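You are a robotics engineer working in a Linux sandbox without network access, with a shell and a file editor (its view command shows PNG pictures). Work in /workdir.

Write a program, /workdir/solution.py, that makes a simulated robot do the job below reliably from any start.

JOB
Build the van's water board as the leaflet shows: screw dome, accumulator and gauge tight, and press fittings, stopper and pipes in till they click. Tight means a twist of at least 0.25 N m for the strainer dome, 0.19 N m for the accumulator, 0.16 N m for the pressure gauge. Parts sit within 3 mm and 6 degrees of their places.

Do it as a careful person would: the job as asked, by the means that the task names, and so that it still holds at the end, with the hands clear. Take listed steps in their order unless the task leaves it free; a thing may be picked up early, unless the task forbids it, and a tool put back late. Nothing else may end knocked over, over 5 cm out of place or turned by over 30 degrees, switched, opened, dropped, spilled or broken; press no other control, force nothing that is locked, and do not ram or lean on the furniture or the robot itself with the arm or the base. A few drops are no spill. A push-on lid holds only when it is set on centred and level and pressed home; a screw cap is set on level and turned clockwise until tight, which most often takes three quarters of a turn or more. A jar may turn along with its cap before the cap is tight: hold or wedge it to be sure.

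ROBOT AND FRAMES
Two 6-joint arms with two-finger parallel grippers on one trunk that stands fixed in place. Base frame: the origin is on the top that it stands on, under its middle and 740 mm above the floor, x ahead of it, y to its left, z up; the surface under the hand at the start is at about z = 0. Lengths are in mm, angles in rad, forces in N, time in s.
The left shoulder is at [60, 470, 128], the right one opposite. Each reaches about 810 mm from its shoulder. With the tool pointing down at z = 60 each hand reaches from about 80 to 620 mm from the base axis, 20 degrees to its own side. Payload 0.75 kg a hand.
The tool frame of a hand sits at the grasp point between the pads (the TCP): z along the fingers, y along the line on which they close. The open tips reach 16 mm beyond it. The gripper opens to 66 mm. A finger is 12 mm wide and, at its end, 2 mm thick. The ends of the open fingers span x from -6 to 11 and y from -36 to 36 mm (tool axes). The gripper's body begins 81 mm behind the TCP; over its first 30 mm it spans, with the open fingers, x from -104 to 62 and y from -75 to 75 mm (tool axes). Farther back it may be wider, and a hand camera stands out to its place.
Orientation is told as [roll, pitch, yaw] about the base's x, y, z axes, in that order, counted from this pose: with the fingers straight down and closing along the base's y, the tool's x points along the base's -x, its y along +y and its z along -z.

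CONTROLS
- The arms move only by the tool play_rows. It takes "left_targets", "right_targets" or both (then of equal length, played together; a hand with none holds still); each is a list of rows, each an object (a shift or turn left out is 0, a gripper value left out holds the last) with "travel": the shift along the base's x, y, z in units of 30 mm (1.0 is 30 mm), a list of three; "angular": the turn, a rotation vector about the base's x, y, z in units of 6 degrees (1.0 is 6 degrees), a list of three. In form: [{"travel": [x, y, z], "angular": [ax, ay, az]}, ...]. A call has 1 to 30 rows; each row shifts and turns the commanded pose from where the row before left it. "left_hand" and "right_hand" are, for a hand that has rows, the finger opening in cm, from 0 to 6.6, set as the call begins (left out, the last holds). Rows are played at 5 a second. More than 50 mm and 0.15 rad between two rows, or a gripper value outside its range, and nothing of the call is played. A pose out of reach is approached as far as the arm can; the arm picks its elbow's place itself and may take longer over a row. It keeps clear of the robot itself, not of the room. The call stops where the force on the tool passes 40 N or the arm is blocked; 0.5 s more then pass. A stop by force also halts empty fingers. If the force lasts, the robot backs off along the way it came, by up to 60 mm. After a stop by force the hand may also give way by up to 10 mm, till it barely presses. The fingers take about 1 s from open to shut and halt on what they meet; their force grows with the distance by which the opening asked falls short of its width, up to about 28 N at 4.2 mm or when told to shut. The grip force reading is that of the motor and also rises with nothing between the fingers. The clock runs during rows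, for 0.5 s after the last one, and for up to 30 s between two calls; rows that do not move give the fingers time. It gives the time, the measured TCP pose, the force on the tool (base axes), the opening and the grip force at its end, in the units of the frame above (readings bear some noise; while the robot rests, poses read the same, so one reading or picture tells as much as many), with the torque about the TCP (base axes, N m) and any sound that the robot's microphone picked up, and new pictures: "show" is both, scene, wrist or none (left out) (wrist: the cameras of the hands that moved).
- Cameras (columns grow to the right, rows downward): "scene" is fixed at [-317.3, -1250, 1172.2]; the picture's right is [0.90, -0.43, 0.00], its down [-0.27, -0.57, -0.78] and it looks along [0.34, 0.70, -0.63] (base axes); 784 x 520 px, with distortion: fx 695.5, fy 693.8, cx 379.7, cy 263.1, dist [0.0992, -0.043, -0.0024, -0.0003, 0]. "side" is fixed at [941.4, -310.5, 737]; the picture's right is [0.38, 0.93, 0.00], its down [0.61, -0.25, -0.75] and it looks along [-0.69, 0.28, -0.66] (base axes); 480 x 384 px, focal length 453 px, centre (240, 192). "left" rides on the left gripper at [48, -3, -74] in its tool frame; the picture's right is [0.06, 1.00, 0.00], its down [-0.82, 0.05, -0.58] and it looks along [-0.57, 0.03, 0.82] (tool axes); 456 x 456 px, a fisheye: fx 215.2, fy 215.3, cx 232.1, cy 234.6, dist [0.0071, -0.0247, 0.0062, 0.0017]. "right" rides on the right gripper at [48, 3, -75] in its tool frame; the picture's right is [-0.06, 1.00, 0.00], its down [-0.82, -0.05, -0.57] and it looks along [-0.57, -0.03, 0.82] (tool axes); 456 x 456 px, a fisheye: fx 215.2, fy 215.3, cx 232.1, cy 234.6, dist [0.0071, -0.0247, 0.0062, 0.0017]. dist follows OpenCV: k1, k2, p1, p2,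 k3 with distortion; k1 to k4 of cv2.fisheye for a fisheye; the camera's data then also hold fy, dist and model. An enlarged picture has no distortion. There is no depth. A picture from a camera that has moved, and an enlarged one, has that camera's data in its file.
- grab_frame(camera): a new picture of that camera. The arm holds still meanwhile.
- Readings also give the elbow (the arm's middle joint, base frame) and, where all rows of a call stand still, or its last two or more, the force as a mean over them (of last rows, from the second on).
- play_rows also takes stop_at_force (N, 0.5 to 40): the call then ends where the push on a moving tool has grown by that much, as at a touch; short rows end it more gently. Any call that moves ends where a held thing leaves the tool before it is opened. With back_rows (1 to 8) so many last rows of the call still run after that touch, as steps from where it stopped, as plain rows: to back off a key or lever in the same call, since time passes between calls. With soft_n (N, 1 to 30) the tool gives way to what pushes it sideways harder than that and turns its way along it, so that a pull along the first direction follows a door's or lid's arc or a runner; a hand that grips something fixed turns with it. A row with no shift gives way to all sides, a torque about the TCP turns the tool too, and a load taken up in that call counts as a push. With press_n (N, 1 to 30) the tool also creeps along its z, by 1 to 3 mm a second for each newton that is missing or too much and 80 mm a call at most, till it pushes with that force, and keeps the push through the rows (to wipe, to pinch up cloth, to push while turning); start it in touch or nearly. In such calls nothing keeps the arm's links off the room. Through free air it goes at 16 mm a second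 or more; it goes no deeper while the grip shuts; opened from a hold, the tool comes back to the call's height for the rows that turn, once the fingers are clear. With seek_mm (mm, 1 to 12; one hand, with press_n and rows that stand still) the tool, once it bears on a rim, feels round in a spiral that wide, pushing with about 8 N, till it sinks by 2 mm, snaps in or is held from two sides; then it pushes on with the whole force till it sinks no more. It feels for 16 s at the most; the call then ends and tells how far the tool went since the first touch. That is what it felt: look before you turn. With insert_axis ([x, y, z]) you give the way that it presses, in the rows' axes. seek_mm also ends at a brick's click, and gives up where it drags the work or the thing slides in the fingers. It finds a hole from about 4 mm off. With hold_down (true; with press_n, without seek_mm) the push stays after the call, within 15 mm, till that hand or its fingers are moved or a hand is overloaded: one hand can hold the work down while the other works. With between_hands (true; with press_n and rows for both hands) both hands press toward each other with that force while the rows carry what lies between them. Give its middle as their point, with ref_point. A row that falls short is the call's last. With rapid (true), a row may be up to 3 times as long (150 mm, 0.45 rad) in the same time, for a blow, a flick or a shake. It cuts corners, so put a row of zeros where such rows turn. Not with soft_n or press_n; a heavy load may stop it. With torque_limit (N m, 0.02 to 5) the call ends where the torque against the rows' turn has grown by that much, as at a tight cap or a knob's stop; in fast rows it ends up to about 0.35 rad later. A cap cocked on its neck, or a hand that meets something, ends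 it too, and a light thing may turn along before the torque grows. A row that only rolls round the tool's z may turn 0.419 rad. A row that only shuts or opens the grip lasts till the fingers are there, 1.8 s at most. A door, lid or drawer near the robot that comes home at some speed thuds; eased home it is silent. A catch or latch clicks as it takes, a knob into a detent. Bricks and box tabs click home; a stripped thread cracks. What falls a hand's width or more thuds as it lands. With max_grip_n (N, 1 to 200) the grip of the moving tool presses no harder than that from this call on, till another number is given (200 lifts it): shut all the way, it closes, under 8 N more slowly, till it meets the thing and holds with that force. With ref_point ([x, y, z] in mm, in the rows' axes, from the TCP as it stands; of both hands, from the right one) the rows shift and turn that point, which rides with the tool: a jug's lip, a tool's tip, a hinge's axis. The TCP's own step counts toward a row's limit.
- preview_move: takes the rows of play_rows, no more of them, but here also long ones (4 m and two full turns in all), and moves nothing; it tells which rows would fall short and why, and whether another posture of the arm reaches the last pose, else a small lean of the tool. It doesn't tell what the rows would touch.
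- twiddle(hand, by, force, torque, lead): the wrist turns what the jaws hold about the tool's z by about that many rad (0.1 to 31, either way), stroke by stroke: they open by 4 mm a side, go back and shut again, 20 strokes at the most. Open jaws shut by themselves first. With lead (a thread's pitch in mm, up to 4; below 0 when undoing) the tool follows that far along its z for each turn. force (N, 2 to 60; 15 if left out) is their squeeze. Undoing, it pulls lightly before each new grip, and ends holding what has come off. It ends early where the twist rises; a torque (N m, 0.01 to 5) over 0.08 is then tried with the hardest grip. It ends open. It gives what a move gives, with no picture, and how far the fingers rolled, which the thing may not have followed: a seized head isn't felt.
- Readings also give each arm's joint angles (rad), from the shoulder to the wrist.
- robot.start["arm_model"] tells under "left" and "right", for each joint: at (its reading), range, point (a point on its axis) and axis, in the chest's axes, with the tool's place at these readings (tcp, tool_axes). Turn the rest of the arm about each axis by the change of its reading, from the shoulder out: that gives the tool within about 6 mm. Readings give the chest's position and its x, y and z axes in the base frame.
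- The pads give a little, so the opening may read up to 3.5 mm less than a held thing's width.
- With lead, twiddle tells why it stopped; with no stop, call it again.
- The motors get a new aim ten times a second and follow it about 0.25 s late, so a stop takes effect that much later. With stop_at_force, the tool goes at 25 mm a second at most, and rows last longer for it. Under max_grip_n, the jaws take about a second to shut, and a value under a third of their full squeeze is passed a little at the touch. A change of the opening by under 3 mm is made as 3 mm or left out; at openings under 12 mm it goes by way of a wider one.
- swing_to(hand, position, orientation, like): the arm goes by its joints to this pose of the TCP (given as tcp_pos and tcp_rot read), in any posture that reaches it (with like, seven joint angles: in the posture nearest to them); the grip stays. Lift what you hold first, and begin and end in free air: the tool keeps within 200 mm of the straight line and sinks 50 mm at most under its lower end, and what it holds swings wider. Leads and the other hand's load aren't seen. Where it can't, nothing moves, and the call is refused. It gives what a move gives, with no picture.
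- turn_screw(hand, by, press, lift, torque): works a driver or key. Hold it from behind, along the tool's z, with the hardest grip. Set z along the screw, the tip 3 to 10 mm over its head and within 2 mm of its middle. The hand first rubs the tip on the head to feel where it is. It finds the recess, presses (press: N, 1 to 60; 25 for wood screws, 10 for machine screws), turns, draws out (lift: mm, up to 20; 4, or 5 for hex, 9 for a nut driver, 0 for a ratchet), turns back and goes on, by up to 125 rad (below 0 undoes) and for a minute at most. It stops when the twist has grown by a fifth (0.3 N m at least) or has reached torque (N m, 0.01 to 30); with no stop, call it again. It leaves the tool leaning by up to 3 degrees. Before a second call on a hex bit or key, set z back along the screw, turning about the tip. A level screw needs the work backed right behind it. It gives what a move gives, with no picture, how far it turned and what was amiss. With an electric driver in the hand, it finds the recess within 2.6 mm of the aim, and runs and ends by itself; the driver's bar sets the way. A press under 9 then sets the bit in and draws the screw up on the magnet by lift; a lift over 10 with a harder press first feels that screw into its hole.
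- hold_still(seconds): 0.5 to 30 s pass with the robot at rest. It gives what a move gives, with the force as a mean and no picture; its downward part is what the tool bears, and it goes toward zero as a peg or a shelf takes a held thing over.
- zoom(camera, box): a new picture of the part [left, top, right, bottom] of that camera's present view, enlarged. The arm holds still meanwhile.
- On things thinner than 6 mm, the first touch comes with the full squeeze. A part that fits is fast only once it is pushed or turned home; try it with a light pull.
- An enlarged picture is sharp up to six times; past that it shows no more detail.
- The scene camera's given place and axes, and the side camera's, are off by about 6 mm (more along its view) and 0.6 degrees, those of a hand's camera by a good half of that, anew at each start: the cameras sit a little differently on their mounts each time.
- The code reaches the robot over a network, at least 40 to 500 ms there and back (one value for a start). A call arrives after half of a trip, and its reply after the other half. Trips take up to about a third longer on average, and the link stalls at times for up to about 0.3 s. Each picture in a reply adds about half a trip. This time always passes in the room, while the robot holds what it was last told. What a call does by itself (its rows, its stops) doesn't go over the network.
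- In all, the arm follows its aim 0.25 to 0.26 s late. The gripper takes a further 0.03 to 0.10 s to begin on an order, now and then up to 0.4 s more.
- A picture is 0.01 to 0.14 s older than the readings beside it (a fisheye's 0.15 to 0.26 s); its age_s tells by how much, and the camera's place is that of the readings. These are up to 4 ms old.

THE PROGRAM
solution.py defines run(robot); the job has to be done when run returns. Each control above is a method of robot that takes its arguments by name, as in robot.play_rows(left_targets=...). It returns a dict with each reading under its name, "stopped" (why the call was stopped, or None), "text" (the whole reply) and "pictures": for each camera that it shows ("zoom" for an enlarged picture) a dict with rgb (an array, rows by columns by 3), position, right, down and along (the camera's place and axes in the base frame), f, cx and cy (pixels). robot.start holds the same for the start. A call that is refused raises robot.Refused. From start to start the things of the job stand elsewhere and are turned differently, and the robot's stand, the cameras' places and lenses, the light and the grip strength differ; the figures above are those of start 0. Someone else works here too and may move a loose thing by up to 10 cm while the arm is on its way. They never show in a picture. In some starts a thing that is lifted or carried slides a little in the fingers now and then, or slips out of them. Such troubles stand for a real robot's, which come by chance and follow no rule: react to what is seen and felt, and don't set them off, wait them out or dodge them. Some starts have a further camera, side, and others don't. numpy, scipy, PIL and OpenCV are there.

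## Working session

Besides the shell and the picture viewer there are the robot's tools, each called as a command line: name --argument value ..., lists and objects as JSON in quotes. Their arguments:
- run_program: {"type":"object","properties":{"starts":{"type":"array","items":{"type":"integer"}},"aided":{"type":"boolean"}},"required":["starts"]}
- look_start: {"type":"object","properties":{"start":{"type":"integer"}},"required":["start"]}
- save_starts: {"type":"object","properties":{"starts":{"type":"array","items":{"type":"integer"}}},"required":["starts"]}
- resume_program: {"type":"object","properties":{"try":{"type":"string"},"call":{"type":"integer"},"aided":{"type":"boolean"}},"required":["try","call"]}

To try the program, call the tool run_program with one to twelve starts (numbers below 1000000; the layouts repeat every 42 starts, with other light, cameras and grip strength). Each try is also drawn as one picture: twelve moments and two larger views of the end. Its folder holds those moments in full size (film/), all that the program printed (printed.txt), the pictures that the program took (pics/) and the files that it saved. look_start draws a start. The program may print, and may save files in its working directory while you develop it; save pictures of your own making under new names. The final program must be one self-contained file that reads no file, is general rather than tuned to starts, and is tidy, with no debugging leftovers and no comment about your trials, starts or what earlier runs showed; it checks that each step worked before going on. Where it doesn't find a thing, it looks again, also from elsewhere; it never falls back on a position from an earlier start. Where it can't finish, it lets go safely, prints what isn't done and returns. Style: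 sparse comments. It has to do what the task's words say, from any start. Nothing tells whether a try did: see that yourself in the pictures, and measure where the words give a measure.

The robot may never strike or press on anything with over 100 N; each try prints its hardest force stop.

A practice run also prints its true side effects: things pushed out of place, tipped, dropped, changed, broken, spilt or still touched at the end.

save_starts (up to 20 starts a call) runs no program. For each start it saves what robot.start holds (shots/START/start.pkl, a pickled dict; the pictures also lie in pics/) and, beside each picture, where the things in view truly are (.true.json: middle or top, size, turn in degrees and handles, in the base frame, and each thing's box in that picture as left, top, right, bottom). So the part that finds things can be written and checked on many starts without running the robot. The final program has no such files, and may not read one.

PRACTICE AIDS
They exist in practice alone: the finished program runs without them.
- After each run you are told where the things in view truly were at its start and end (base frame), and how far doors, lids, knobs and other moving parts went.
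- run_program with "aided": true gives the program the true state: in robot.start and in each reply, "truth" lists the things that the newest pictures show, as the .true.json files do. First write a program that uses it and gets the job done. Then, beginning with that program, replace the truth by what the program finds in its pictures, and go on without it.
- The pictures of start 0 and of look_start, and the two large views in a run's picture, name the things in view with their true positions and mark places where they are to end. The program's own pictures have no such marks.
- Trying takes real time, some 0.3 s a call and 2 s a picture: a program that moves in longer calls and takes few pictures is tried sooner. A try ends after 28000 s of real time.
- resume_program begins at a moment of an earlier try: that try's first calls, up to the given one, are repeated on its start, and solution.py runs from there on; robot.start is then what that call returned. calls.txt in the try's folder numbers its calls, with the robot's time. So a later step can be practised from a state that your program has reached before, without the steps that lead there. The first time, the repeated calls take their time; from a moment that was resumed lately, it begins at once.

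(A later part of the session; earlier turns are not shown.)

```bash
cd /workdir; ls runs/053_start4235 runs/053_start4235/pics | head -30; ls runs/053_start4235/pics | wc -l; cat runs/053_start4235/printed.txt; sed -n 150,330p runs/053_start4235/calls.txt | cut -c1-220
```

```text
runs/053_start4235:
calls.txt
film
film.png
pics
printed.txt
solution.py

runs/053_start4235/pics:
000_left.json
000_left.png
000_right.json
000_right.png
000_scene.json
000_scene.png
000_side.json
000_side.png
004_left.json
004_left.png
006_left.json
006_left.png
009_left.json
009_left.png
011_left.json
011_left.png
014_left.json
014_left.png
016_left.json
016_left.png
020_right.json
362
Not done: dome
150 274.6 s grab_frame
151 274.9 s grab_frame
152 279.1 s play_rows
153 280.5 s play_rows
154 280.6 s grab_frame
155 281.7 s play_rows
156 284.1 s play_rows
157 285.2 s play_rows
158 286.2 s play_rows
159 287.2 s play_rows
160 288.2 s play_rows
161 292.0 s play_rows
162 293.0 s play_rows
163 294.0 s play_rows
164 295.0 s play_rows
165 296.0 s play_rows
166 298.6 s play_rows
167 300.2 s play_rows
168 309.6 s play_rows
169 310.9 s play_rows
170 311.9 s play_rows
171 318.5 s play_rows
172 319.5 s play_rows
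173 320.5 s play_rows
174 322.7 s play_rows
175 324.3 s play_rows
176 333.7 s play_rows
177 334.9 s play_rows
178 335.9 s play_rows
179 336.9 s play_rows
180 337.9 s play_rows
181 339.0 s play_rows
182 345.6 s play_rows
183 346.6 s play_rows
184 347.6 s play_rows
185 348.6 s play_rows
186 350.8 s play_rows
187 352.4 s play_rows
188 360.6 s play_rows
189 361.8 s play_rows
190 362.8 s play_rows
191 369.4 s play_rows
192 370.4 s play_rows
193 372.7 s play_rows
194 374.3 s play_rows
195 382.5 s play_rows
196 383.7 s play_rows
197 384.7 s play_rows
198 385.7 s play_rows
199 392.3 s play_rows
200 393.3 s play_rows
201 394.3 s play_rows
202 395.3 s play_rows
203 396.3 s play_rows
204 398.5 s play_rows
205 400.1 s play_rows
206 410.3 s play_rows
207 411.5 s play_rows
208 412.5 s play_rows
209 413.5 s play_rows
210 414.6 s play_rows
211 415.6 s play_rows
212 416.6 s play_rows
213 417.6 s play_rows
214 418.6 s play_rows
215 420.6 s play_rows
216 422.2 s play_rows
217 423.2 s play_rows
218 424.3 s play_rows
219 425.3 s play_rows
220 426.3 s play_rows
221 427.3 s play_rows
222 428.3 s play_rows
223 429.3 s play_rows
224 430.3 s play_rows
225 431.3 s play_rows
226 432.4 s play_rows
227 433.4 s play_rows
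228 434.4 s play_rows
229 435.4 s play_rows
230 436.6 s play_rows
231 438.2 s play_rows
232 443.6 s play_rows
233 443.7 s grab_frame
234 447.9 s play_rows
235 448.0 s grab_frame
236 452.7 s play_rows
237 453.7 s play_rows
238 453.8 s grab_frame
239 454.9 s play_rows
240 457.3 s play_rows
241 458.4 s play_rows
242 459.4 s play_rows
243 460.4 s play_rows
244 461.4 s play_rows
245 465.2 s play_rows
246 466.2 s play_rows
247 467.2 s play_rows
248 468.2 s play_rows
249 470.4 s play_rows
250 472.0 s play_rows
251 473.0 s play_rows
252 474.2 s play_rows
253 475.3 s play_rows
254 476.4 s play_rows
255 477.4 s play_rows
256 478.5 s play_rows
257 479.5 s play_rows
258 480.5 s play_rows
259 481.5 s play_rows
260 483.5 s play_rows
261 485.1 s play_rows
262 486.1 s play_rows
263 487.1 s play_rows
264 488.5 s play_rows
265 490.1 s play_rows
266 495.9 s play_rows
267 496.0 s grab_frame
268 500.2 s play_rows
269 500.3 s grab_frame
270 505.0 s play_rows
271 506.0 s play_rows
272 506.1 s grab_frame
273 507.3 s play_rows
274 509.7 s play_rows
275 510.7 s play_rows
276 511.7 s play_rows
277 512.7 s play_rows
278 516.5 s play_rows
279 517.5 s play_rows
280 518.6 s play_rows
281 519.6 s play_rows
282 520.6 s play_rows
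283 523.0 s play_rows
284 524.6 s play_rows
285 525.5 s play_rows
286 526.7 s play_rows
287 527.7 s play_rows
288 528.8 s play_rows
289 529.8 s play_rows
290 530.8 s play_rows
291 532.8 s play_rows
292 534.4 s play_rows
293 535.5 s play_rows
294 536.5 s play_rows
295 537.5 s play_rows
296 538.7 s play_rows
297 540.3 s play_rows
298 546.1 s play_rows
299 546.2 s grab_frame
300 550.4 s play_rows
301 550.5 s grab_frame
302 555.1 s play_rows
303 556.1 s play_rows
304 556.2 s grab_frame
305 557.4 s play_rows
306 558.4 s play_rows
307 560.8 s play_rows
308 561.8 s play_rows
309 565.6 s play_rows
310 566.6 s play_rows
311 567.7 s play_rows
312 568.7 s play_rows
313 569.8 s play_rows
314 572.2 s play_rows
315 573.8 s play_rows
316 574.7 s play_rows
317 575.9 s play_rows
318 576.9 s play_rows
319 577.9 s play_rows
320 579.0 s play_rows
321 580.0 s play_rows
322 581.0 s play_rows
323 582.1 s play_rows
324 583.1 s play_rows
325 585.1 s play_rows
326 586.7 s play_rows
327 587.8 s play_rows
328 588.8 s play_rows
329 590.0 s play_rows
330 591.6 s play_rows
```

```bash
cd /workdir; cat src/60_arm.py; cat tmp/x_log.py
```

```text
# ---------------------------------------------------------------- the arms

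UPPER_ARM, FOREARM, HAND = np.array([59.55, 0, 300]), 300.0, 199.8
FLANGE = np.array([[0, 0, 1.0], [0, 1, 0], [-1, 0, 0]])
DOWN = np.diag([-1.0, 1.0, -1.0])
JOINT_LOW = np.array([-1.6, -1.7, 0.27, -2.8, 0.28, -2.95])
JOINT_HIGH = np.array([2.4, 1.18, 2.85, 2.8, 2.12, 2.95])
LOADED = np.eye(6)[[1, 2, 4]]
OPEN = 66.0
# Expected size of the model's errors: joint zeros, sag of three joints, place of the base, camera mount.
ERROR_SPREAD = np.r_[[0.05] * 6, [0.015] * 3, 10, 50, 3, [3] * 3, [0.007] * 3]
MODEL_NOISE = np.r_[[0.6] * 3, [0.002] * 3]
POSE_NOISE, JOINT_NOISE = np.r_[[0.1] * 3, [0.0008] * 3], 0.0006
# A joint is a spring (N mm per rad) that droops under the arm's weight and sticks within its play.
STIFFNESS = np.array([185, 185, 185, 120, 120, 20]) * 1e3
DROOP = np.array([0, 17.2, 8.8, 0, 2.7, 0]) / 1e3
PLAY, PLAY_BY_LOAD = np.array([[5.3, 4, 6.9, 1.7, 1.4, 4.6], [0, 6, 0, 0, 0, 0]]) / 1e3

FINGER = Hull([(x, y, z) for z, xs, ys in ((16.5, (-3.5, 8), (0, 2)), (-35, (-23, 22), (4, 26)),
                                           (-50, (-29, 29), (5.4, 27.5)), (-75, (-20, 20), (6, 27.5)))
               for x in xs for y in ys], BLACK)
PALM = [Box((-20, 20), (-76, 76), (-99, -62), BLACK), Box((-38, 20), (-25, 25), (-135, -86), BLACK),
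        Hull([(x, y, z) for x, z in ((-103, -96), (-117, -116), (-117, -140), (-30, -140), (-30, -118), (-62, -113))
              for y in (-24, 24)], BLACK)]
CAMERA_BOX = Box((41, 62), (-11, 11), (-125, -73), BLACK)
HAND_HUB = Lathe([(0, -215), (38, -215, BLACK), (38, -130, BLACK), (0, -130, BLACK)])
LINK = Lathe([(0, -30), (50, -30, BLACK), (50, 330, BLACK), (0, 330, BLACK)])
FOOT = Lathe([(113, 0), (113, 6, BLACK), (75, 6, BLACK), (75, 150, BLACK), (0, 150, BLACK)])
MAST = Lathe([(52, 0), (52, 50, GREY), (35, 50, GREY), (35, 130, BLACK), (0, 130, BLACK)])
POLE = Lathe([(35, 0), (35, 800, BLACK)])


def dots(hull, step):
    return np.r_[hull.skin(step)[0], hull.lines[0][::int(step)], hull.points]


FINGER_DOTS = np.r_[[p for p in dots(FINGER, 3) if p[2] > 6], [p for p in dots(FINGER, 9) if p[2] > -62]]
PALM_DOTS = np.concatenate([dots(solid, 14) for solid in PALM + [CAMERA_BOX]])


def aim(place, heading, tilt=0.0, roll=0.0):
    """A tool pose that points down, but leans by tilt toward the heading."""
    return pose(spin(2, heading) @ spin(1, -np.asarray(tilt)) @ DOWN @ spin(2, roll), place)


def backed(T, distance):
    return shifted(T, -distance * T[..., :3, 2])


def jaws(width):
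    return pose(np.eye(3), Y * width / 2), pose(np.diag([1, -1, 1]), -Y * width / 2)


def loads(q):
    """How hard the arm's weight turns each joint."""
    pitch = q[..., 1] + q[..., 2] - np.pi / 2
    hand = np.cos(pitch) * np.cos(q[..., 4]) - np.sin(pitch) * np.sin(q[..., 4]) * np.cos(q[..., 3])
    wrist = np.cos(pitch) * np.cos(q[..., 4]) * np.cos(q[..., 3]) - np.sin(pitch) * np.sin(q[..., 4])
    elbow = np.cos(pitch) + 0.2 * hand
    return np.stack([np.sin(q[..., 1] + 0.2) + 0.6 * elbow, elbow, 0.3 * wrist], -1) @ LOADED


class Trouble(Exception):
    """A step did not go as planned."""


class FellShort(Trouble):
    """An arm did not reach a pose."""


class Stalled(Trouble):
    """A turn met the torque that was asked for."""


class Arm:
    """One arm. Joint angles are always as read; tool() and solve() allow for the errors found so far."""

    def __init__(self, robot, name, state):
        self.robot, self.name, self.state = robot, name, state
        self.sign = -1 if name == "left" else 1
        self.errors = np.zeros(len(ERROR_SPREAD))
        self.doubt = np.diag(ERROR_SPREAD ** 2)
        self.sightings, self.mishaps = [], []
        self.held = self.hold = None
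        self.mount = inv(self.read_pose()) @ View(robot.start["pictures"][name]).T
        self.order = self.q

    def read(self, what):
        return np.array(self.state[f"{self.name}_{what}"], float)

    def read_pose(self):
        return pose(Rotation.from_euler("xyz", self.read("tcp_rot")).as_matrix() @ DOWN, self.read("tcp_pos"))

    @property
    def q(self):
        """The joint angles, sharpened by the finer reading of the tool's pose."""
        q = self.read("joint angles")[[0, 1, 3, 4, 5, 6]]
        J = self.jacobian(q, self.nominal)
        weighted = J.T / POSE_NOISE ** 2
        return q + inv(weighted @ J + np.eye(6) / JOINT_NOISE ** 2) @ weighted @ gap(self.read_pose(), self.nominal(q))

    @property
    def width(self):
        return float(self.read("grip_width"))

    @property
    def torque(self):
        """The torque against a clockwise turn of the hand."""
        return -self.read("torque") @ self.read_pose()[:3, 2]

    @property
    def T(self):
        return self.tool(self.q)

    @property
    def shoulder(self):
        return [60, -470 * self.sign, 128] + self.errors[9:12]

    def heading(self, place):
        return np.arctan2(place[1] - self.shoulder[1], place[0] - self.shoulder[0])

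    @staticmethod
    def offsets(q, errors):
        return errors[..., :6] + loads(q) * (errors[..., 6:9] @ LOADED)

    def chain(self, q, errors):
        """The tool's pose and the elbow's place."""
        q = q + self.offsets(q, errors)
        R = spin(2, self.sign * q[..., 0]) @ spin(1, q[..., 1])
        elbow = [60, -470 * self.sign, 128] + errors[..., 9:12] + R @ UPPER_ARM
        R = R @ spin(1, q[..., 2] - np.pi / 2)
        wrist = elbow + R[..., 0] * FOREARM
        R = R @ spin(0, self.sign * q[..., 3]) @ spin(1, q[..., 4]) @ spin(0, self.sign * q[..., 5])
        return pose(R @ FLANGE, wrist + R[..., 0] * HAND), elbow

    def tool(self, q):
        return self.chain(q, self.errors)[0]

    def nominal(self, q):
        return self.chain(q, np.zeros_like(self.errors))[0]

    @staticmethod
    def jacobian(q, model):
        return gap(model(q + 1e-4 * np.eye(6)), model(q)).T / 1e-4

    def lens_mount(self, errors):
        return nudged(self.mount, errors[..., 12:])

    def solve(self, T):
        """Joint angles for tool poses, and how far they stay within their ranges (below 0: out of reach)."""
        wrist = T[..., :3, 3] - HAND * T[..., :3, 2] - self.shoulder
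        upper, crook = norm(UPPER_ARM), np.arctan2(UPPER_ARM[0], UPPER_ARM[2])
        heading = np.arctan2(wrist[..., 1], wrist[..., 0])
        bend = np.arccos(np.clip((norm(wrist) ** 2 - upper ** 2 - FOREARM ** 2) / (2 * upper * FOREARM), -1, 1))
        lean = (np.arctan2(norm(wrist[..., :2]), wrist[..., 2])
                - np.arctan2(FOREARM * np.sin(bend), upper + FOREARM * np.cos(bend)))
        M = spin(1, np.pi / 2 - lean - bend) @ spin(2, -heading) @ T[..., :3, :3] @ FLANGE.T
        q = np.stack([self.sign * heading, lean - crook, bend + crook, self.sign * np.arctan2(M[..., 1, 0], -M[..., 2, 0]),
                      np.arccos(np.clip(M[..., 0, 0], -1, 1)), self.sign * np.arctan2(M[..., 0, 1], M[..., 0, 2])], -1)
        q = q - self.offsets(q - self.errors[:6], self.errors)
        return q, np.minimum(q - JOINT_LOW, JOINT_HIGH - q).min(-1)

    def camera(self, q):
        """The camera's poses at these joint angles, and their change with each of the model's errors."""
        trials = (self.errors + 1e-3 * np.r_[np.zeros((1, len(self.errors))), np.diag(ERROR_SPREAD)])[:, None]
        poses = self.chain(q, trials)[0] @ self.lens_mount(trials)
        return poses[0], np.moveaxis(gap(poses[1:], poses[0]), 0, -1) / (1e-3 * ERROR_SPREAD)

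    def calibrate(self, T, spread):
        """Refits the model to all camera poses seen so far, most closely to those near the present posture."""
        self.sightings.append((self.q, T, spread))
        q, seen, blur = map(np.array, zip(*self.sightings))
        remoteness = 1.5 - 1.3 * np.exp(-norm(q - q[-1]) / 0.4 - np.arange(len(q))[::-1] / 8)
        weights = inv(blur + remoteness[:, None, None] ** 2 * np.diag(MODEL_NOISE ** 2))
        for round_ in range(5):
            model, J = self.camera(q)
            miss = gap(seen, model)
            misfit = np.einsum("ni,nij,nj->n", miss, weights, miss) * (round_ > 1)
            weighted = np.swapaxes(J, 1, 2) @ weights / (1 + misfit / 40)[:, None, None]
            self.doubt = inv((weighted @ J).sum(0) + np.diag(ERROR_SPREAD ** -2))
            self.errors += self.doubt @ (np.einsum("nij,nj->i", weighted, miss) - self.errors / ERROR_SPREAD ** 2)
        unexplained = apply(T, 110 * Z) - apply(self.camera(q[-1:])[0][0], 110 * Z)
        if norm(unexplained) > 2.5:
            self.errors[9:12] += unexplained

    def solids_at(self, q, width, rear=(CAMERA_BOX, HAND_HUB)):
        T, elbow = self.chain(q, self.errors)
        wrist = T[:3, 3] - HAND * T[:3, 2]
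        return ([FINGER.placed(T @ jaw) for jaw in jaws(width)] + [solid.placed(T) for solid in (*PALM, *rear)]
                + [LINK.placed(at(self.shoulder, elbow - self.shoulder)), LINK.placed(at(elbow, wrist - elbow))])

    def solids(self):
        return self.solids_at(self.q, self.width)

    @staticmethod
    def finger_room(T, width, obstacles, cap):
        points = FINGER_DOTS + Y * np.reshape(width, (-1, 1, 1)) / 2
        return nearest(obstacles, apply(T, np.concatenate([points, points * [1, -1, 1]], 1)), cap).min(1)

    def body_room(self, q, obstacles, cap):
        T, elbow = self.chain(q, self.errors)
        forearm = T[:, :3, 3] - HAND * T[:, :3, 2] - elbow
        bones = np.concatenate([elbow[:, None] + np.linspace(0, 1, 8)[:, None] * forearm[:, None],
                                apply(T, Z * [[-145], [-172]])], 1)
        return np.min([nearest(obstacles, points, cap + margin).min(1) - margin
                       for points, margin in ((apply(T, PALM_DOTS), 6), (bones, 48))], 0)

    def room(self, q, obstacles, cap):
        """The least gap, up to cap, between the obstacles and the arm with what it holds."""
        T = self.tool(q)
        room = np.minimum(self.finger_room(T, self.width, obstacles, cap), self.body_room(q, obstacles, cap))
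        if self.held:
            room = np.minimum(room, nearest(obstacles, apply(T @ self.hold, self.held.shell), cap).min(1))
        return room

    def risk(self, q):
        """A cost for postures that bring the fingers near the arm's base, or are like one in which a step failed."""
        room = norm(apply(self.nominal(q), [[0, 35, -29], [0, -35, -29]]) - [65, -470 * self.sign, 45]).min(-1) - 136
        return (np.clip(2 - room / 10, 0, 4) ** 2 + 40 * np.maximum(q[..., 2] - 2.55, 0) ** 2
                + sum(4 * np.exp(-norm((q - bad) * [8, 8, 8, 3, 3, 2]) ** 2 / 4) for bad in self.mishaps))

    @contextlib.contextmanager
    def trying(self, T):
        try:
            yield
        except Trouble:
            self.mishaps.append(self.solve(T)[0])
            raise

    def play(self, nudges, width=None, **options):
        """Plays rows, given as nudges in the frame of the readings."""
        rows = [{"travel": (d[:3] / 30).tolist(), "angular": (np.degrees(d[3:]) / 6).tolist()} for d in nudges]
        if width is not None:
            options[f"{self.name}_hand"] = float(np.clip(width, 0, OPEN)) / 10
        for first in range(0, len(rows), 30):
            self.state.update(self.robot.play_rows(**{f"{self.name}_targets": rows[first:first + 30]}, **options))
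            self.state["sounds"] += re.findall(r"heard: (.*)", self.state["text"])
            stopped, text = self.state["stopped"], self.state["text"]
            if stopped or "out of reach" in text:
                self.order = self.q + DROOP * loads(self.q)
            if self.held:
                self.held.T = self.T @ self.hold
                if "left the tool" in text or self.width < 2:
                    self.held.seen, self.held = False, None
                    raise Trouble("it slipped out of the fingers")
            if stopped:
                raise (Stalled if "torque" in stopped else Trouble)(stopped)
            if "out of reach" in text:
                raise FellShort("the arm fell short")

    def grip(self, width, force=200):
        if abs(width - self.width) > 1.5:
            self.play(np.zeros((2 if width else 5, 6)), width, max_grip_n=force)

    def command(self, orders, **options):
        """Moves the springs' points of rest through these joint angles."""
        orders = np.array([self.order, *orders])
        poses = self.nominal(orders - DROOP * loads(orders))
        moves = gap(poses[1:], poses[:-1])
        pieces = np.maximum(norm(moves[:, :3]) / 48, norm(moves[:, 3:]) / 0.145).astype(int) + 1
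        self.order = orders[-1]
        self.play([*np.repeat(moves / pieces[:, None], pieces, 0), np.zeros(6)], **options)

    def steps(self, stations, step):
        """Joint angles at most step mm apart that lead from the present ones through the stations."""
        stations = np.array([self.q, *stations])
        fine = np.concatenate([np.linspace(a, b, 40) for a, b in zip(stations, stations[1:])])
        poses = self.nominal(fine)
        moves = gap(poses[1:], poses[:-1])
        effort = np.r_[0, np.cumsum(np.max([norm(moves[:, :3]) / step, norm(moves[:, 3:]) / min(0.135, step / 100),
                                            np.abs(np.diff(fine, axis=0)).max(1) / 0.25], 0))]
        marks = np.linspace(0, effort[-1], int(effort[-1]) + 2)
        return np.stack([np.interp(marks, effort, joint) for joint in fine.T], 1)

    def follow(self, stations, step=40, push=None):
        """Goes through the stations, leading each joint by its play. With push (N, downward) a touch is expected."""
        path = self.steps(stations, step)
        play = PLAY + PLAY_BY_LOAD * np.abs(loads(path))
        leans = [np.clip((self.order - path[0]) / play[0], -1, 1)]
        for change in np.diff(path, axis=0):
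            leans.append(np.clip(leans[-1] + change / 0.0005, -1, 1))
        self.command((path + play * leans)[1:] + self.strain(push or 0))
        if push is None:
            miss = self.q - path[-1]
            self.order = self.order + miss - np.clip(miss * 0.6, -0.002, 0.002)

    def strain(self, push):
        return -push * self.jacobian(self.q, self.tool)[2] / STIFFNESS

    def press(self, push):
        """Builds up a downward push where the tool stands."""
        self.command(np.linspace(self.order, self.q + self.strain(push), 5)[1:])

    def twist(self, by, **options):
        """Turns the hand clockwise."""
        self.command(self.order + np.linspace(0, by * self.sign * np.eye(6)[5], int(by / 0.135) + 2)[1:], **options)

    def wind_up(self, torque):
        """Turns the hand on by small steps until it bears that torque at rest. Tells whether it came to that."""
        for _ in range(24):
            self.twist(np.clip(torque - self.torque, 0.1, 0.3) * 1e3 / STIFFNESS[5])
            if self.torque > torque:
                return True
        return False

    def glide(self, T, step=10, push=None):
        """Moves the tool to T in a straight line."""
        way = gap(T, self.T)
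        share = np.linspace(0, 1, int(norm(way[:3]) / 10 + norm(way[3:]) / 0.05) + 2)[1:, None]
        self.follow(self.solve(nudged(self.T, share * way))[0], step, push)

    def reach(self, T, within=1.0, step=10):
        """Glides to T until the tool, or the end of what it holds, is within so many mm of its place or is blocked."""
        point, miss = self.hold[:3, 3] if self.held else np.zeros(3), np.inf
        for _ in range(4):
            self.glide(T, step)
            before, miss = miss, norm((apply(T, point) - apply(self.T, point)) * [1, 1, 0.6])
            if not within < miss < max(0.75 * before, 3):
                break
        return miss




import pickle,time,os,re,traceback,builtins
def print(*a,**k):
    builtins.print(*(a if 'file' in k else [str(x)[:70] for x in a]),**k)
    if 'file' not in k: log('!!',*a)
from PIL import Image
np.set_printoptions(linewidth=200,suppress=True,precision=2)
START=int(re.search(r'start(\d+)',os.getcwd()).group(1))
DBG=open('dbg.txt','w')
def fmt(x):
    if isinstance(x,np.ndarray): return '['+' '.join(fmt(v) for v in x)+']'
    if isinstance(x,(float,np.floating)): return ('%.2f'%x).replace('0.','.') if abs(x)<.995 else '%.1f'%x
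    return str(x)
def log(*a): print(*[fmt(x) for x in a if not(isinstance(x,str) and not x)],file=DBG,flush=True)
class Spy:
    def __init__(s,r): s.r=r; s.start=r.start; s.Refused=r.Refused; s.n=0; s.last=r.start
    def __getattr__(s,k):
        def f(**a): s.n+=1; s.last=getattr(s.r,k)(**a); return s.last
        return f
_init=Cell.__init__
def init(self,robot): _init(self,Spy(robot)); CELL[:]=[self]
Cell.__init__=init; CELL=[]
_play=Arm.play
def play(self,nudges,width=None,**k):
    try: _play(self,nudges,width,**k)
    finally:
        s=self.state; T=self.T
        extra=[l[:260] for l in s['text'].split('\n') if not re.match(r'(t:|left_|right_|chest|left joints|right joints|stops so|stopped:)',l)]
        log(f"  #{self.robot.n} t{s['t']:.0f} {self.name[0]}{len(nudges)}",*(('tip',self.held.T[:3,3],self.held.axis[:2]) if self.held else (T[:3,3],np.degrees(angle(T[:3,2],-Z)))),'F',np.int32(self.read('wrist_force').round()),*(('w',self.width,float(self.read('grasp_force'))) if width is not None or self.held else ()),*extra,self.q if extra and 'reach' in extra[0] else '')
Arm.play=play
_look=Cell.look; NV=[0]
def pack(v):
    v=copy.copy(v); v.rgb=cv2.imencode('.png',np.uint8(np.round(v.rgb*255/v.white)))[1]; v.usable=cv2.imencode('.png',np.uint8(v.usable))[1]; return dict(v.__dict__)
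def look(self,arm,picture=None):
    e=arm.camera(arm.q[None])[0][0]; v=_look(self,arm,picture); NV[0]+=1; v.n=NV[0]
    log(f'  look{NV[0]} {arm.name[0]}',v.share,gap(v.T,e)[:3])
    pickle.dump(dict(view=pack(v),parts={n:p.T for n,p in self.parts.items()},done=[n for n,p in self.parts.items() if p.done],tool=arm.T,width=arm.width,arm=arm.name,held=[(a.held and a.held.name,a.hold) for a in self.arms],leaflet=self.leaflet and self.leaflet.T,errors=[a.errors for a in self.arms],cal=[(a.doubt,a.sightings,a.mount) for a in self.arms],state={k:x for k,x in self.state.items() if k not in('pictures','truth','arm_model')},truth=self.robot.last.get('truth')),open(f'v{NV[0]}.pkl','wb'))
    return v
Cell.look=look
NS=[0]
def snap(c,P,tag,size=130):
    for cam in ('side','scene'):
        if cam not in c.robot.start['pictures']: continue
        v=View(c.robot.start['pictures'][cam]); Q=np.asarray(P,float)-Y*np.mean([a.errors[10] for a in c.arms]); u,w=v.project(Q); h=size/2*v.focal[0]/norm(Q-v.eye)
        try: r=c.robot.zoom(camera=cam,box=[int(u-h*1.25),int(w-h),int(u+h*1.25),int(w+h)])
        except c.robot.Refused as e: continue
        Image.fromarray(r['pictures']['zoom']['rgb']).save(f'z{NS[0]:02d}_{tag}.png'); break
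    NS[0]+=1
def wrap(cls,name,before=None,after=None):
    f=getattr(cls,name)
    def g(self,*a,**k):
        x=before(self,*a,**k) if before else None; r=f(self,*a,**k)
        if after: after(self,r,x,*a,**k)
        return r
    setattr(cls,name,g)
for _n in ('pick','set_down','hover','search','push_down','push_home','screw','install','check'):
    if hasattr(Job,_n): wrap(Job,_n,lambda s,p,*a,_n=_n,**k: log(_n.upper(),p.name,*((a[0].arm.name,'tilt',np.degrees(angle(a[0].tool[:3,2],-Z)),'at',apply(inv(a[0].T),a[0].tool[:3,3])[2],'open',a[0].opening,a[0].T[:3,3],a[0].T[:3,2]) if a and isinstance(a[0],Hold) else ())))
FITS=[]
wrap(Job,'fit',None,lambda s,r,*a:FITS.append(r))
wrap(Job,'measure',lambda s,a,v,*x:FITS.clear() or a.hold,lambda s,r,h,a,v,*x:log(' hold',[w.n for w in v],*[np.array(f[:3]) for f in FITS],gap(a.hold,h)*[1,1,1,57,57,57]))
Job.accept=lambda s,*a:Cell.accept(*a)
wrap(Job,'accept',lambda s,p,f,*x:p.T,lambda s,r,T,p,f,*x:log(' seen' if r else ' UNSEEN',p.name,*((p.centre,p.axis) if r else ()),*(('moved',p.centre-apply(T,p.middle)) if r and T is not None else ()),*[np.array(x[:3]) for x in sorted(f,key=lambda x:-x.merit)[:2]]))
wrap(Arm,'twist',None,lambda s,r,x,*a,**k:log('  twist',*a,'M',s.torque))
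def yaws(s): return [(t['name'][:9],t['yaw']) for t in s.robot.grab_frame(camera=s.name).get('truth',[]) if norm(np.array(t['centre'][:2])-s.T[:2,3]+[0,s.errors[10]])<30 and re.search('r dome|accu|gauge',t['name'])]
_wu=Arm.wind_up
def wind_up(s,m):
    if 'truth' not in s.robot.start: return _wu(s,m)
    log('WIND',m,yaws(s),np.degrees(s.q[5])); r=_wu(s,m); log('WIND',r,yaws(s),np.degrees(s.q[5]))
    if r:
        for _ in range(4): s.twist(.005)
        log('WIND+',yaws(s),np.degrees(s.q[5]))
    return r
Arm.wind_up=wind_up
class Abort(BaseException): pass
NT=[0]; T0=time.time()
def _after(s,r,x,p):
    log('END',p.name,p.done,'real',int(time.time()-T0),'cpu',int(time.process_time()))
wrap(Job,'install',None,_after)
def _lg(s):
    NT[0]+=1
    if NT[0]>MAXT: raise Abort
wrap(Job,'let_go',_lg); MAXT=14
def run(robot):
    try: Job(robot).build()
    except Abort: builtins.print('ABORT')
wrap(Arm,'press',lambda s,p:log('  press',p))
def restore(robot,run,v):
    d=pickle.load(open(f'/workdir/runs/{run}/v{v}.pkl','rb')); s0=pickle.load(open(f'/workdir/shots/{START%42}/start.pkl','rb')); robot.start={**s0,**robot.start,'pictures':s0['pictures']}
    c=Job(robot); c.leaflet=LEAFLET.placed(d['leaflet'])
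    for n,T in d['parts'].items(): c.parts[n].T=T; c.parts[n].seen=True; c.parts[n].done=n in d['done']
    for a,e,(h,H) in zip(c.arms,d['errors'],d['held']): a.errors=e; a.held=h and c.parts[h]; a.hold=H
    for a,x in zip(c.arms,d.get('cal',())): a.doubt,a.sightings,a.mount=x
    return c
```

```bash
cd /workdir; ls runs/053_start4235/pics | grep png | tr '\n' ' '; cat tmp/mont.py; cat src/70_cell.py
```

```text
000_left.png 000_right.png 000_scene.png 000_side.png 004_left.png 006_left.png 009_left.png 011_left.png 014_left.png 016_left.png 020_right.png 023_right.png 025_right.png 028_right.png 030_right.png 033_right.png 039_left.png 049_left.png 051_right.png 054_left.png 055_right.png 061_left.png 062_right.png 067_left.png 079_left.png 081_right.png 086_left.png 100_left.png 102_right.png 106_left.png 1079_right.png 1081_left.png 1085_left.png 1092_left.png 1094_right.png 1096_left.png 1097_right.png 1107_left.png 1108_right.png 1112_right.png 117_left.png 120_right.png 124_left.png 1309_right.png 1311_left.png 1315_right.png 1325_right.png 1327_left.png 1330_right.png 1331_left.png 133_left.png 1342_right.png 1343_left.png 1346_right.png 1352_right.png 1354_left.png 1357_right.png 1358_left.png 135_right.png 1368_right.png 1369_left.png 1373_left.png 137_left.png 1383_left.png 1385_right.png 1388_right.png 138_right.png 1399_right.png 1405_right.png 1407_right.png 1415_right.png 1417_left.png 1419_right.png 1420_left.png 1432_right.png 1433_left.png 1437_right.png 1444_right.png 1446_left.png 1448_right.png 1449_left.png 1459_right.png 1460_left.png 1465_right.png 1477_right.png 1480_left.png 1484_right.png 148_left.png 1491_right.png 1493_left.png 1496_right.png 1497_left.png 149_right.png 1507_right.png 1508_left.png 1511_right.png 1519_right.png 1521_left.png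 1525_right.png 1526_left.png 1538_right.png 1539_left.png 1543_right.png 154_left.png 1551_right.png 1553_left.png 1556_right.png 1557_left.png 1566_right.png 1567_left.png 162_left.png 164_right.png 167_left.png 168_right.png 178_left.png 179_right.png 182_left.png 269_left.png 271_right.png 274_left.png 305_left.png 307_right.png 310_left.png 339_left.png 341_right.png 344_left.png 374_left.png 376_right.png 379_left.png 409_left.png 411_right.png 414_left.png 446_left.png 448_right.png 451_left.png 480_left.png 482_right.png 485_left.png 514_left.png 516_right.png 519_left.png 548_left.png 550_right.png 553_left.png 583_left.png 585_right.png 589_left.png 617_left.png 619_right.png 623_left.png 652_left.png 654_right.png 658_left.png 684_left.png 686_right.png 689_left.png 719_left.png 721_right.png 724_left.png 755_left.png 757_right.png 760_left.png 789_left.png 791_right.png 794_left.png 824_left.png 826_right.png 829_left.png 860_left.png 863_right.png 866_left.png 896_left.png 898_right.png 901_left.png 910_left.png 912_right.png 915_left.png 916_right.png 925_left.png 926_right.png 929_right.png import numpy as np, cv2
from PIL import Image
def montage(ims,cols,path='/workdir/tmp/a.png',labels=None,scale=1.0):
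    ims=[np.ascontiguousarray(i if i.ndim==3 else np.dstack([i]*3)).astype(np.uint8) for i in ims]
    if scale!=1: ims=[cv2.resize(i,None,fx=scale,fy=scale,interpolation=cv2.INTER_AREA if scale<1 else cv2.INTER_CUBIC) for i in ims]
    h=max(i.shape[0] for i in ims); w=max(i.shape[1] for i in ims); rows=(len(ims)+cols-1)//cols
    W=np.zeros((h*rows,w*cols,3),np.uint8)
    for k,i in enumerate(ims):
        i=i.copy()
        if labels: cv2.putText(i,str(labels[k]),(4,16),0,0.5,(255,0,255),1,cv2.LINE_AA)
        W[h*(k//cols):h*(k//cols)+i.shape[0],w*(k%cols):w*(k%cols)+i.shape[1]]=i
    Image.fromarray(W).save(path)
# ---------------------------------------------------------------- the work cell

LEAFLET = Hull([(x, y, z) for x, z in ((0, 0), (135, 266), (140, 266), (193, 0)) for y in (-210, 210)], WHITE, blur=1.0)
LEAFLET.coat = [values[LEAFLET.skin(14)[1][:, 0] < -0.5] for values in LEAFLET.skin(14)]
ANY_LEAFLET = Hull([(x, y, z) for x, z in ((480, 0), (615, 266), (735, 266), (735, 0)) for y in (-400, 400)], WHITE)
# Places (x, distance from the middle, z), tilts and rolls of a hand that looks over its half of the bench.
SURVEY = [(340, 90, 210, 0.25, 0.9), (190, 130, 200, 0, -0.5), (230, 300, 190, -0.25, 0.7),
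          (490, 250, 230, 0.2, -1.2), (470, 440, 210, 0, 1.5), (290, 430, 190, -0.1, 0)]
MARGIN = 20.0


class Fit(NamedTuple):
    merit: float
    share: float
    support: float
    T: np.ndarray


class Cell:
    """What is known about the bench, and the moves and looks that keep to it."""

    def __init__(self, robot):
        self.robot = robot
        self.state = dict(robot.start, sounds=[])
        self.arms = [Arm(robot, name, self.state) for name in ("left", "right")]
        self.parts = {part.name: part for part in kit()}
        self.leaflet = None

    def other(self, arm):
        return self.arms[arm is self.arms[0]]

    def fixtures(self):
        mast = np.mean([arm.errors[9:12] for arm in self.arms], 0) * [1, 1, 0]
        return ([FOOT.placed(at(arm.shoulder * [1, 1, 0])) for arm in self.arms]
                + [MAST.placed(at(mast)), POLE.placed(at(mast + Z * 60, (-0.35, 0, 1)))])

    def known(self, but=()):
        return [part for part in self.parts.values() if part.T is not None and part not in but]

    def scene(self, but=()):
        return SCENERY + self.fixtures() + self.known(but) + ([self.leaflet] if self.leaflet else [])

    def obstacles(self, but=()):
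        return GROUND + [WALL, self.leaflet or ANY_LEAFLET] + self.fixtures() + self.known(but)

    def look(self, arm, picture=None):
        """A picture from the arm's camera, placed by the board's edges; it also improves the arm's model."""
        view = View(picture or self.robot.grab_frame(camera=arm.name)["pictures"][arm.name])
        (expected,), (J,) = arm.camera(arm.q[None])
        doubt = J @ arm.doubt @ J.T + np.diag((2 * MODEL_NOISE) ** 2)
        view.T = expected
        view.hide(arm.solids_at(arm.q, arm.width, rear=()) + self.other(arm).solids())
        scene = self.scene()
        unsure = np.trace(doubt[:3, :3]) + 250 ** 2 * np.trace(doubt[3:, 3:]) > 5 ** 2
        for widen in (1, 2, 1) if unsure else (0, 16):
            view.T = expected
            if widen:
                align_camera(view, scene, doubt * widen)
            view.balance(scene)
            view.share, spread = locate_camera(view, LANDMARKS, scene, inv(doubt * max(widen, 4)),
                                               (10, 6, 3, 2) if widen else (5, 2))
            firm, near = np.trace(spread[:3, :3]) < 6 ** 2, norm(view.eye - expected[:3, 3]) < 3.5
            if view.share > 0.55 and (firm if widen else near):
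                arm.calibrate(view.T, spread)
                break
        view.T = arm.camera(arm.q[None])[0][0]
        if arm.held:
            arm.held.T = arm.T @ arm.hold
        return view

    def evidence(self, views, but=()):
        veils = self.fixtures() + self.known(but) + ([self.leaflet] if self.leaflet else [])
        return [Evidence(view, SCENERY, veils) for view in views]

    def find_leaflet(self, views):
        def from_numbers(v):
            return pose(spin(2, v[..., 2]), v * [1, 1, 0])

        evidence = self.evidence(views)
        leaflet = LEAFLET.placed(from_numbers(climb(lambda v: weigh(LEAFLET, from_numbers(v), evidence)[0],
                                                    [505, 0, 0], np.diag([20, 90, 0.04]) ** 2, 8, 56)))
        if refine(leaflet, views, self.scene(), looseness(leaflet, [9, 9, 1], [0.002, 0.002, 0.04]), (8, 4, 3)) > 0.2:
            self.leaflet = leaflet

    def find(self, part, views, also):
        """Looks for the part anywhere on the bench and at the further poses. Tells whether it was found."""
        evidence = self.evidence(views, but=[part])
        poses = np.reshape([*also, *(T for place in likely_places(part, evidence, 5 if part.key == YELLOW else 3)
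                                     for T in search_near(part, place, evidence, 0.2 * part.reach))], (-1, 4, 4))
        alike = [other for other in self.parts.values() if other.kind == part.kind]
        rough = weigh(part, poses, evidence)[0]
        fits = []
        for k in np.argsort(-rough)[:6]:
            if rough[k] > 0.5 * rough.max() or k < len(also):
                best = sorted(evidence, key=lambda e: -e.weigh(part, poses[k][None])[1, 0])[:5]
                fit = self.fit(part, poses[k], best, looseness(part.placed(poses[k]), 4, 0.15), (4, 2, 2))
                if max(alike, key=lambda other: weigh(other, fit.T[None], best)[0, 0]) is part:
                    fits.append(fit)
        return self.accept(part, fits)

    def fit(self, part, T, evidence, spread, searches=(10, 5, 2, 2)):
        guess = part.placed(T)
        share = refine(guess, [e.view for e in evidence], self.scene(but=[part]), spread * part.opacity ** 2, searches)
        support, area = weigh(part, guess.T[None], evidence)[:, 0]
        sunk = max(dropped(part, guess.T)[2, 3] - guess.T[2, 3] - 2, 0) * (guess.centre[2] < 45)
        return Fit(support / np.sqrt(area + 1) * share ** 2 / (1 + min(sunk, 6) / 3), share,
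                   support / (area + 50) / part.opacity ** 1.5, guess.T)

    @staticmethod
    def accept(part, fits, faint=False):
        least_share, least_support = (0.3, -0.8) if faint else (0.4, 0.5)
        best = max(fits, key=lambda fit: fit.merit, default=None)
        part.seen = bool(best and best.share > least_share and best.support > least_support)
        if part.seen:
            part.T = settled(part, best.T) if part.opacity < 1 else best.T
        return part.seen

    def track(self, part, views, shift=2.0, turn=0.05, also=()):
        """Tells whether the part is about where it was, or at one of the other poses, and sharpens its pose."""
        evidence, spread = self.evidence(views, but=[part]), looseness(part, shift, turn)
        return self.accept(part, [self.fit(part, T, evidence, spread) for T in (part.T, *also)], part.opacity < 1)

    def rivals(self, part, views):
        """Poses at the part's place, but pointing the other way, that suit the views."""
        poses = search_near(part, part.centre, self.evidence(views, but=[part]), 0.3 * part.reach)
        return [T for T in poses if T[:3, 2] @ part.axis < 0]

    def measure(self, arm, views):
        """Finds how the held part sits in the fingers, in which it may have slid or swung."""
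        def slid(v):
            return arm.T @ nudged(np.eye(4), v @ np.eye(6)[[0, 2, 4]]) @ arm.hold

        part = arm.held
        evidence = self.evidence(views, but=[part])
        to_world = np.kron(np.eye(2), arm.T[:3, :3])
        spread = to_world @ looseness(part.placed(arm.hold), [2, 0.7, 2], [0.015, 0.06, 0.015], np.zeros(3)) @ to_world.T
        best = self.fit(part, part.T, evidence, spread)
        if best.share < 0.5:
            slide = climb(lambda v: weigh(part, slid(v), evidence)[0], np.zeros(3), np.diag([5, 5, 0.25]) ** 2, 6, 70)
            far = self.fit(part, slid(slide), evidence, spread)
            if far.share > 0.62 and far.merit > 2 * max(best.merit, 0):
                best = far
        if best.share < 0.25 * part.opacity ** 2:
            raise Trouble("it does not show in the hand")
        if best.share > 0.35 and best.support > 0.3:
            part.T, arm.hold = best.T, inv(arm.T) @ best.T

    def survey(self):
        """Looks over the whole bench and finds the loose parts."""
        views = []
        for arm in self.arms:
            self.park(self.other(arm))
            for x, y, z, tilt, roll in SURVEY[::-arm.sign]:
                place = np.array([x, -arm.sign * y, z]) + RANDOM.uniform(-20, 20, 3) * [1, 1, 0] * bool(self.leaflet)
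                with contextlib.suppress(Trouble):
                    self.travel(arm, arm.solve(aim(place, arm.heading(place), tilt, -arm.sign * roll))[0])
                    views.append(self.look(arm))
        if not self.leaflet:
            self.find_leaflet(views)
        last_seen = {part: [part.T] * part.seen for part in self.parts.values() if not part.done}
        for part in last_seen:
            part.T, part.seen = None, False
        for part in [*last_seen] * 3:
            if not part.seen:
                self.find(part, views, last_seen[part])

    def inspect(self, arm, place, distance, views, but=(), avoid=()):
        """Adds to the views a picture of the place, if it can take one from a new side."""
        heading, dip, away = grid(compass(16), (0.5, 0.7, 0.9, 1.1, 1.3), distance + np.array([0, 40, 90])).T
        sight = spin(2, heading) @ spin(1, dip) @ X
        eyes = place - sight * away[:, None]
        tools = aim(eyes, heading, np.pi / 2 - dip - 0.25)
        q, slack = arm.solve(shifted(tools, -tools[:, :3, :3] @ arm.mount[:3, 3]))
        cost = away / 100 + sum(2 * (sight @ unit(place - view.eye)) ** 2 for view in views) + norm(q - arm.q) / 10
        usable = (slack > 0.05) & (eyes[:, 2] > 0.85 * distance)
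        screens = self.other(arm).solids() + self.obstacles(but)
        for k in np.flatnonzero(usable)[np.argsort(cost[usable])]:
            depth = cast(screens, eyes[k], unit(place + grid((-10, 10), (-10, 10), (0, 20)) - eyes[k]))[0]
            if ((depth > away[k] - 25).mean() > 0.7 and arm.room(q[k:k + 1], screens + self.known(), 25)[0] > 22
                    and arm.room(q[k:k + 1], avoid, 15)[0] > 12):
                with contextlib.suppress(Trouble):
                    self.travel(arm, q[k])
                    return views + [self.look(arm)]
        return views

    def look_round(self, part, also):
        """Looks from three sides at the place where the part was last. Tells whether it was found."""
        place, views = np.r_[part.centre[:2], 25], []
        arm = min(self.arms, key=lambda arm: norm(arm.shoulder - place))
        self.park(self.other(arm))
        arm.grip(OPEN)
        for distance in (260, 260, 230):
            views = self.inspect(arm, place, distance, views, but=[part])
        return bool(views) and self.find(part, views, also)

    def search(self, part, also):
        """Looks for a part round its last place, then everywhere, and once more from close by if it has gone far."""
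        last = np.inf if part.T is None else part.centre
        if part.T is None or not self.look_round(part, also):
            self.survey()
        if not part.seen:
            raise Trouble("it is not to be seen")
        if norm((part.centre - last)[:2]) > 70:
            self.look_round(part, [*also, part.T])
            part.seen = True

    def route(self, arm, goal, margin):
        """Joint stations that lead the arm to the goal that far clear of everything, or None."""
        obstacles = self.obstacles(but=[arm.held]) + self.other(arm).solids()
        start = arm.q
        ends = arm.room(np.array([start, goal]), obstacles, 25)

        def free(stations):
            stations = [start, *stations]
            way = np.concatenate([np.linspace(a, b, int(norm((b - a) * [30, 30, 25, 12, 12, 7])) + 2)
                                  for a, b in zip(stations, stations[1:])])
            tools = arm.tool(way)
            places, wrists = tools[:, :3, 3], backed(tools, HAND)[:, :3, 3]
            outreach = norm((wrists - arm.shoulder)[:, :2])
            if outreach.min() < min(110, outreach[0], outreach[-1]) - 15:
                return False
            need = np.min([end - 1 + 0.15 * norm(places - p) for end, p in zip(ends, places[[0, -1]])], 0)
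            return all((arm.room(way[k::4], obstacles, margin + 1) >= np.minimum(need[k::4], margin)).all()
                       for k in range(min(4, len(way))))

        def raised(q, by):
            return q + by * np.array([0, -1, 0, 0, 0, 0])

        plans = [[goal]] + [[raised(start, a), raised(goal, b), goal]
                            for a, b in sorted(itertools.product((0, 0.15, 0.3, 0.5), repeat=2), key=sum)[1:]]
        for spread in np.linspace(0.1, 0.7, 80):
            shares = np.sort(RANDOM.uniform(-0.2, 1.2, (2, 6)).clip(0, 1), axis=0)
            detour = start + shares * (goal - start) + RANDOM.normal(0, spread, (2, 6)) * [0.5, 0.5, 0.5, 1, 1, 0]
            plans.append([*np.clip(raised(detour, spread), JOINT_LOW, JOINT_HIGH), goal])
        return next(filter(free, plans), None)

    def travel(self, arm, goal, margin=MARGIN, tries=3):
        stations = self.route(arm, np.clip(goal, JOINT_LOW, JOINT_HIGH), margin)
        if stations is None:
            raise Trouble(f"no clear way for the {arm.name} arm")
        try:
            arm.follow(stations, step=margin * (1.4 if arm.held else 1.9))
        except FellShort:
            if tries == 1:
                raise
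            self.travel(arm, goal, margin, tries - 1)

    def park(self, arm, margin=MARGIN):
        home = np.array([-0.1, -0.25, 1.5, 0, 1.7, arm.q[5]])
        if np.abs(arm.q - home).max() > 0.25:
            self.travel(arm, home, margin)

    def withdraw(self):
        """Parks both arms, first the one that has room, and by narrower ways if it must."""
        for margin, arm in itertools.product((MARGIN, MARGIN, 10, 5), self.arms):
            with contextlib.suppress(Trouble, self.robot.Refused):
                self.park(arm, margin)
```

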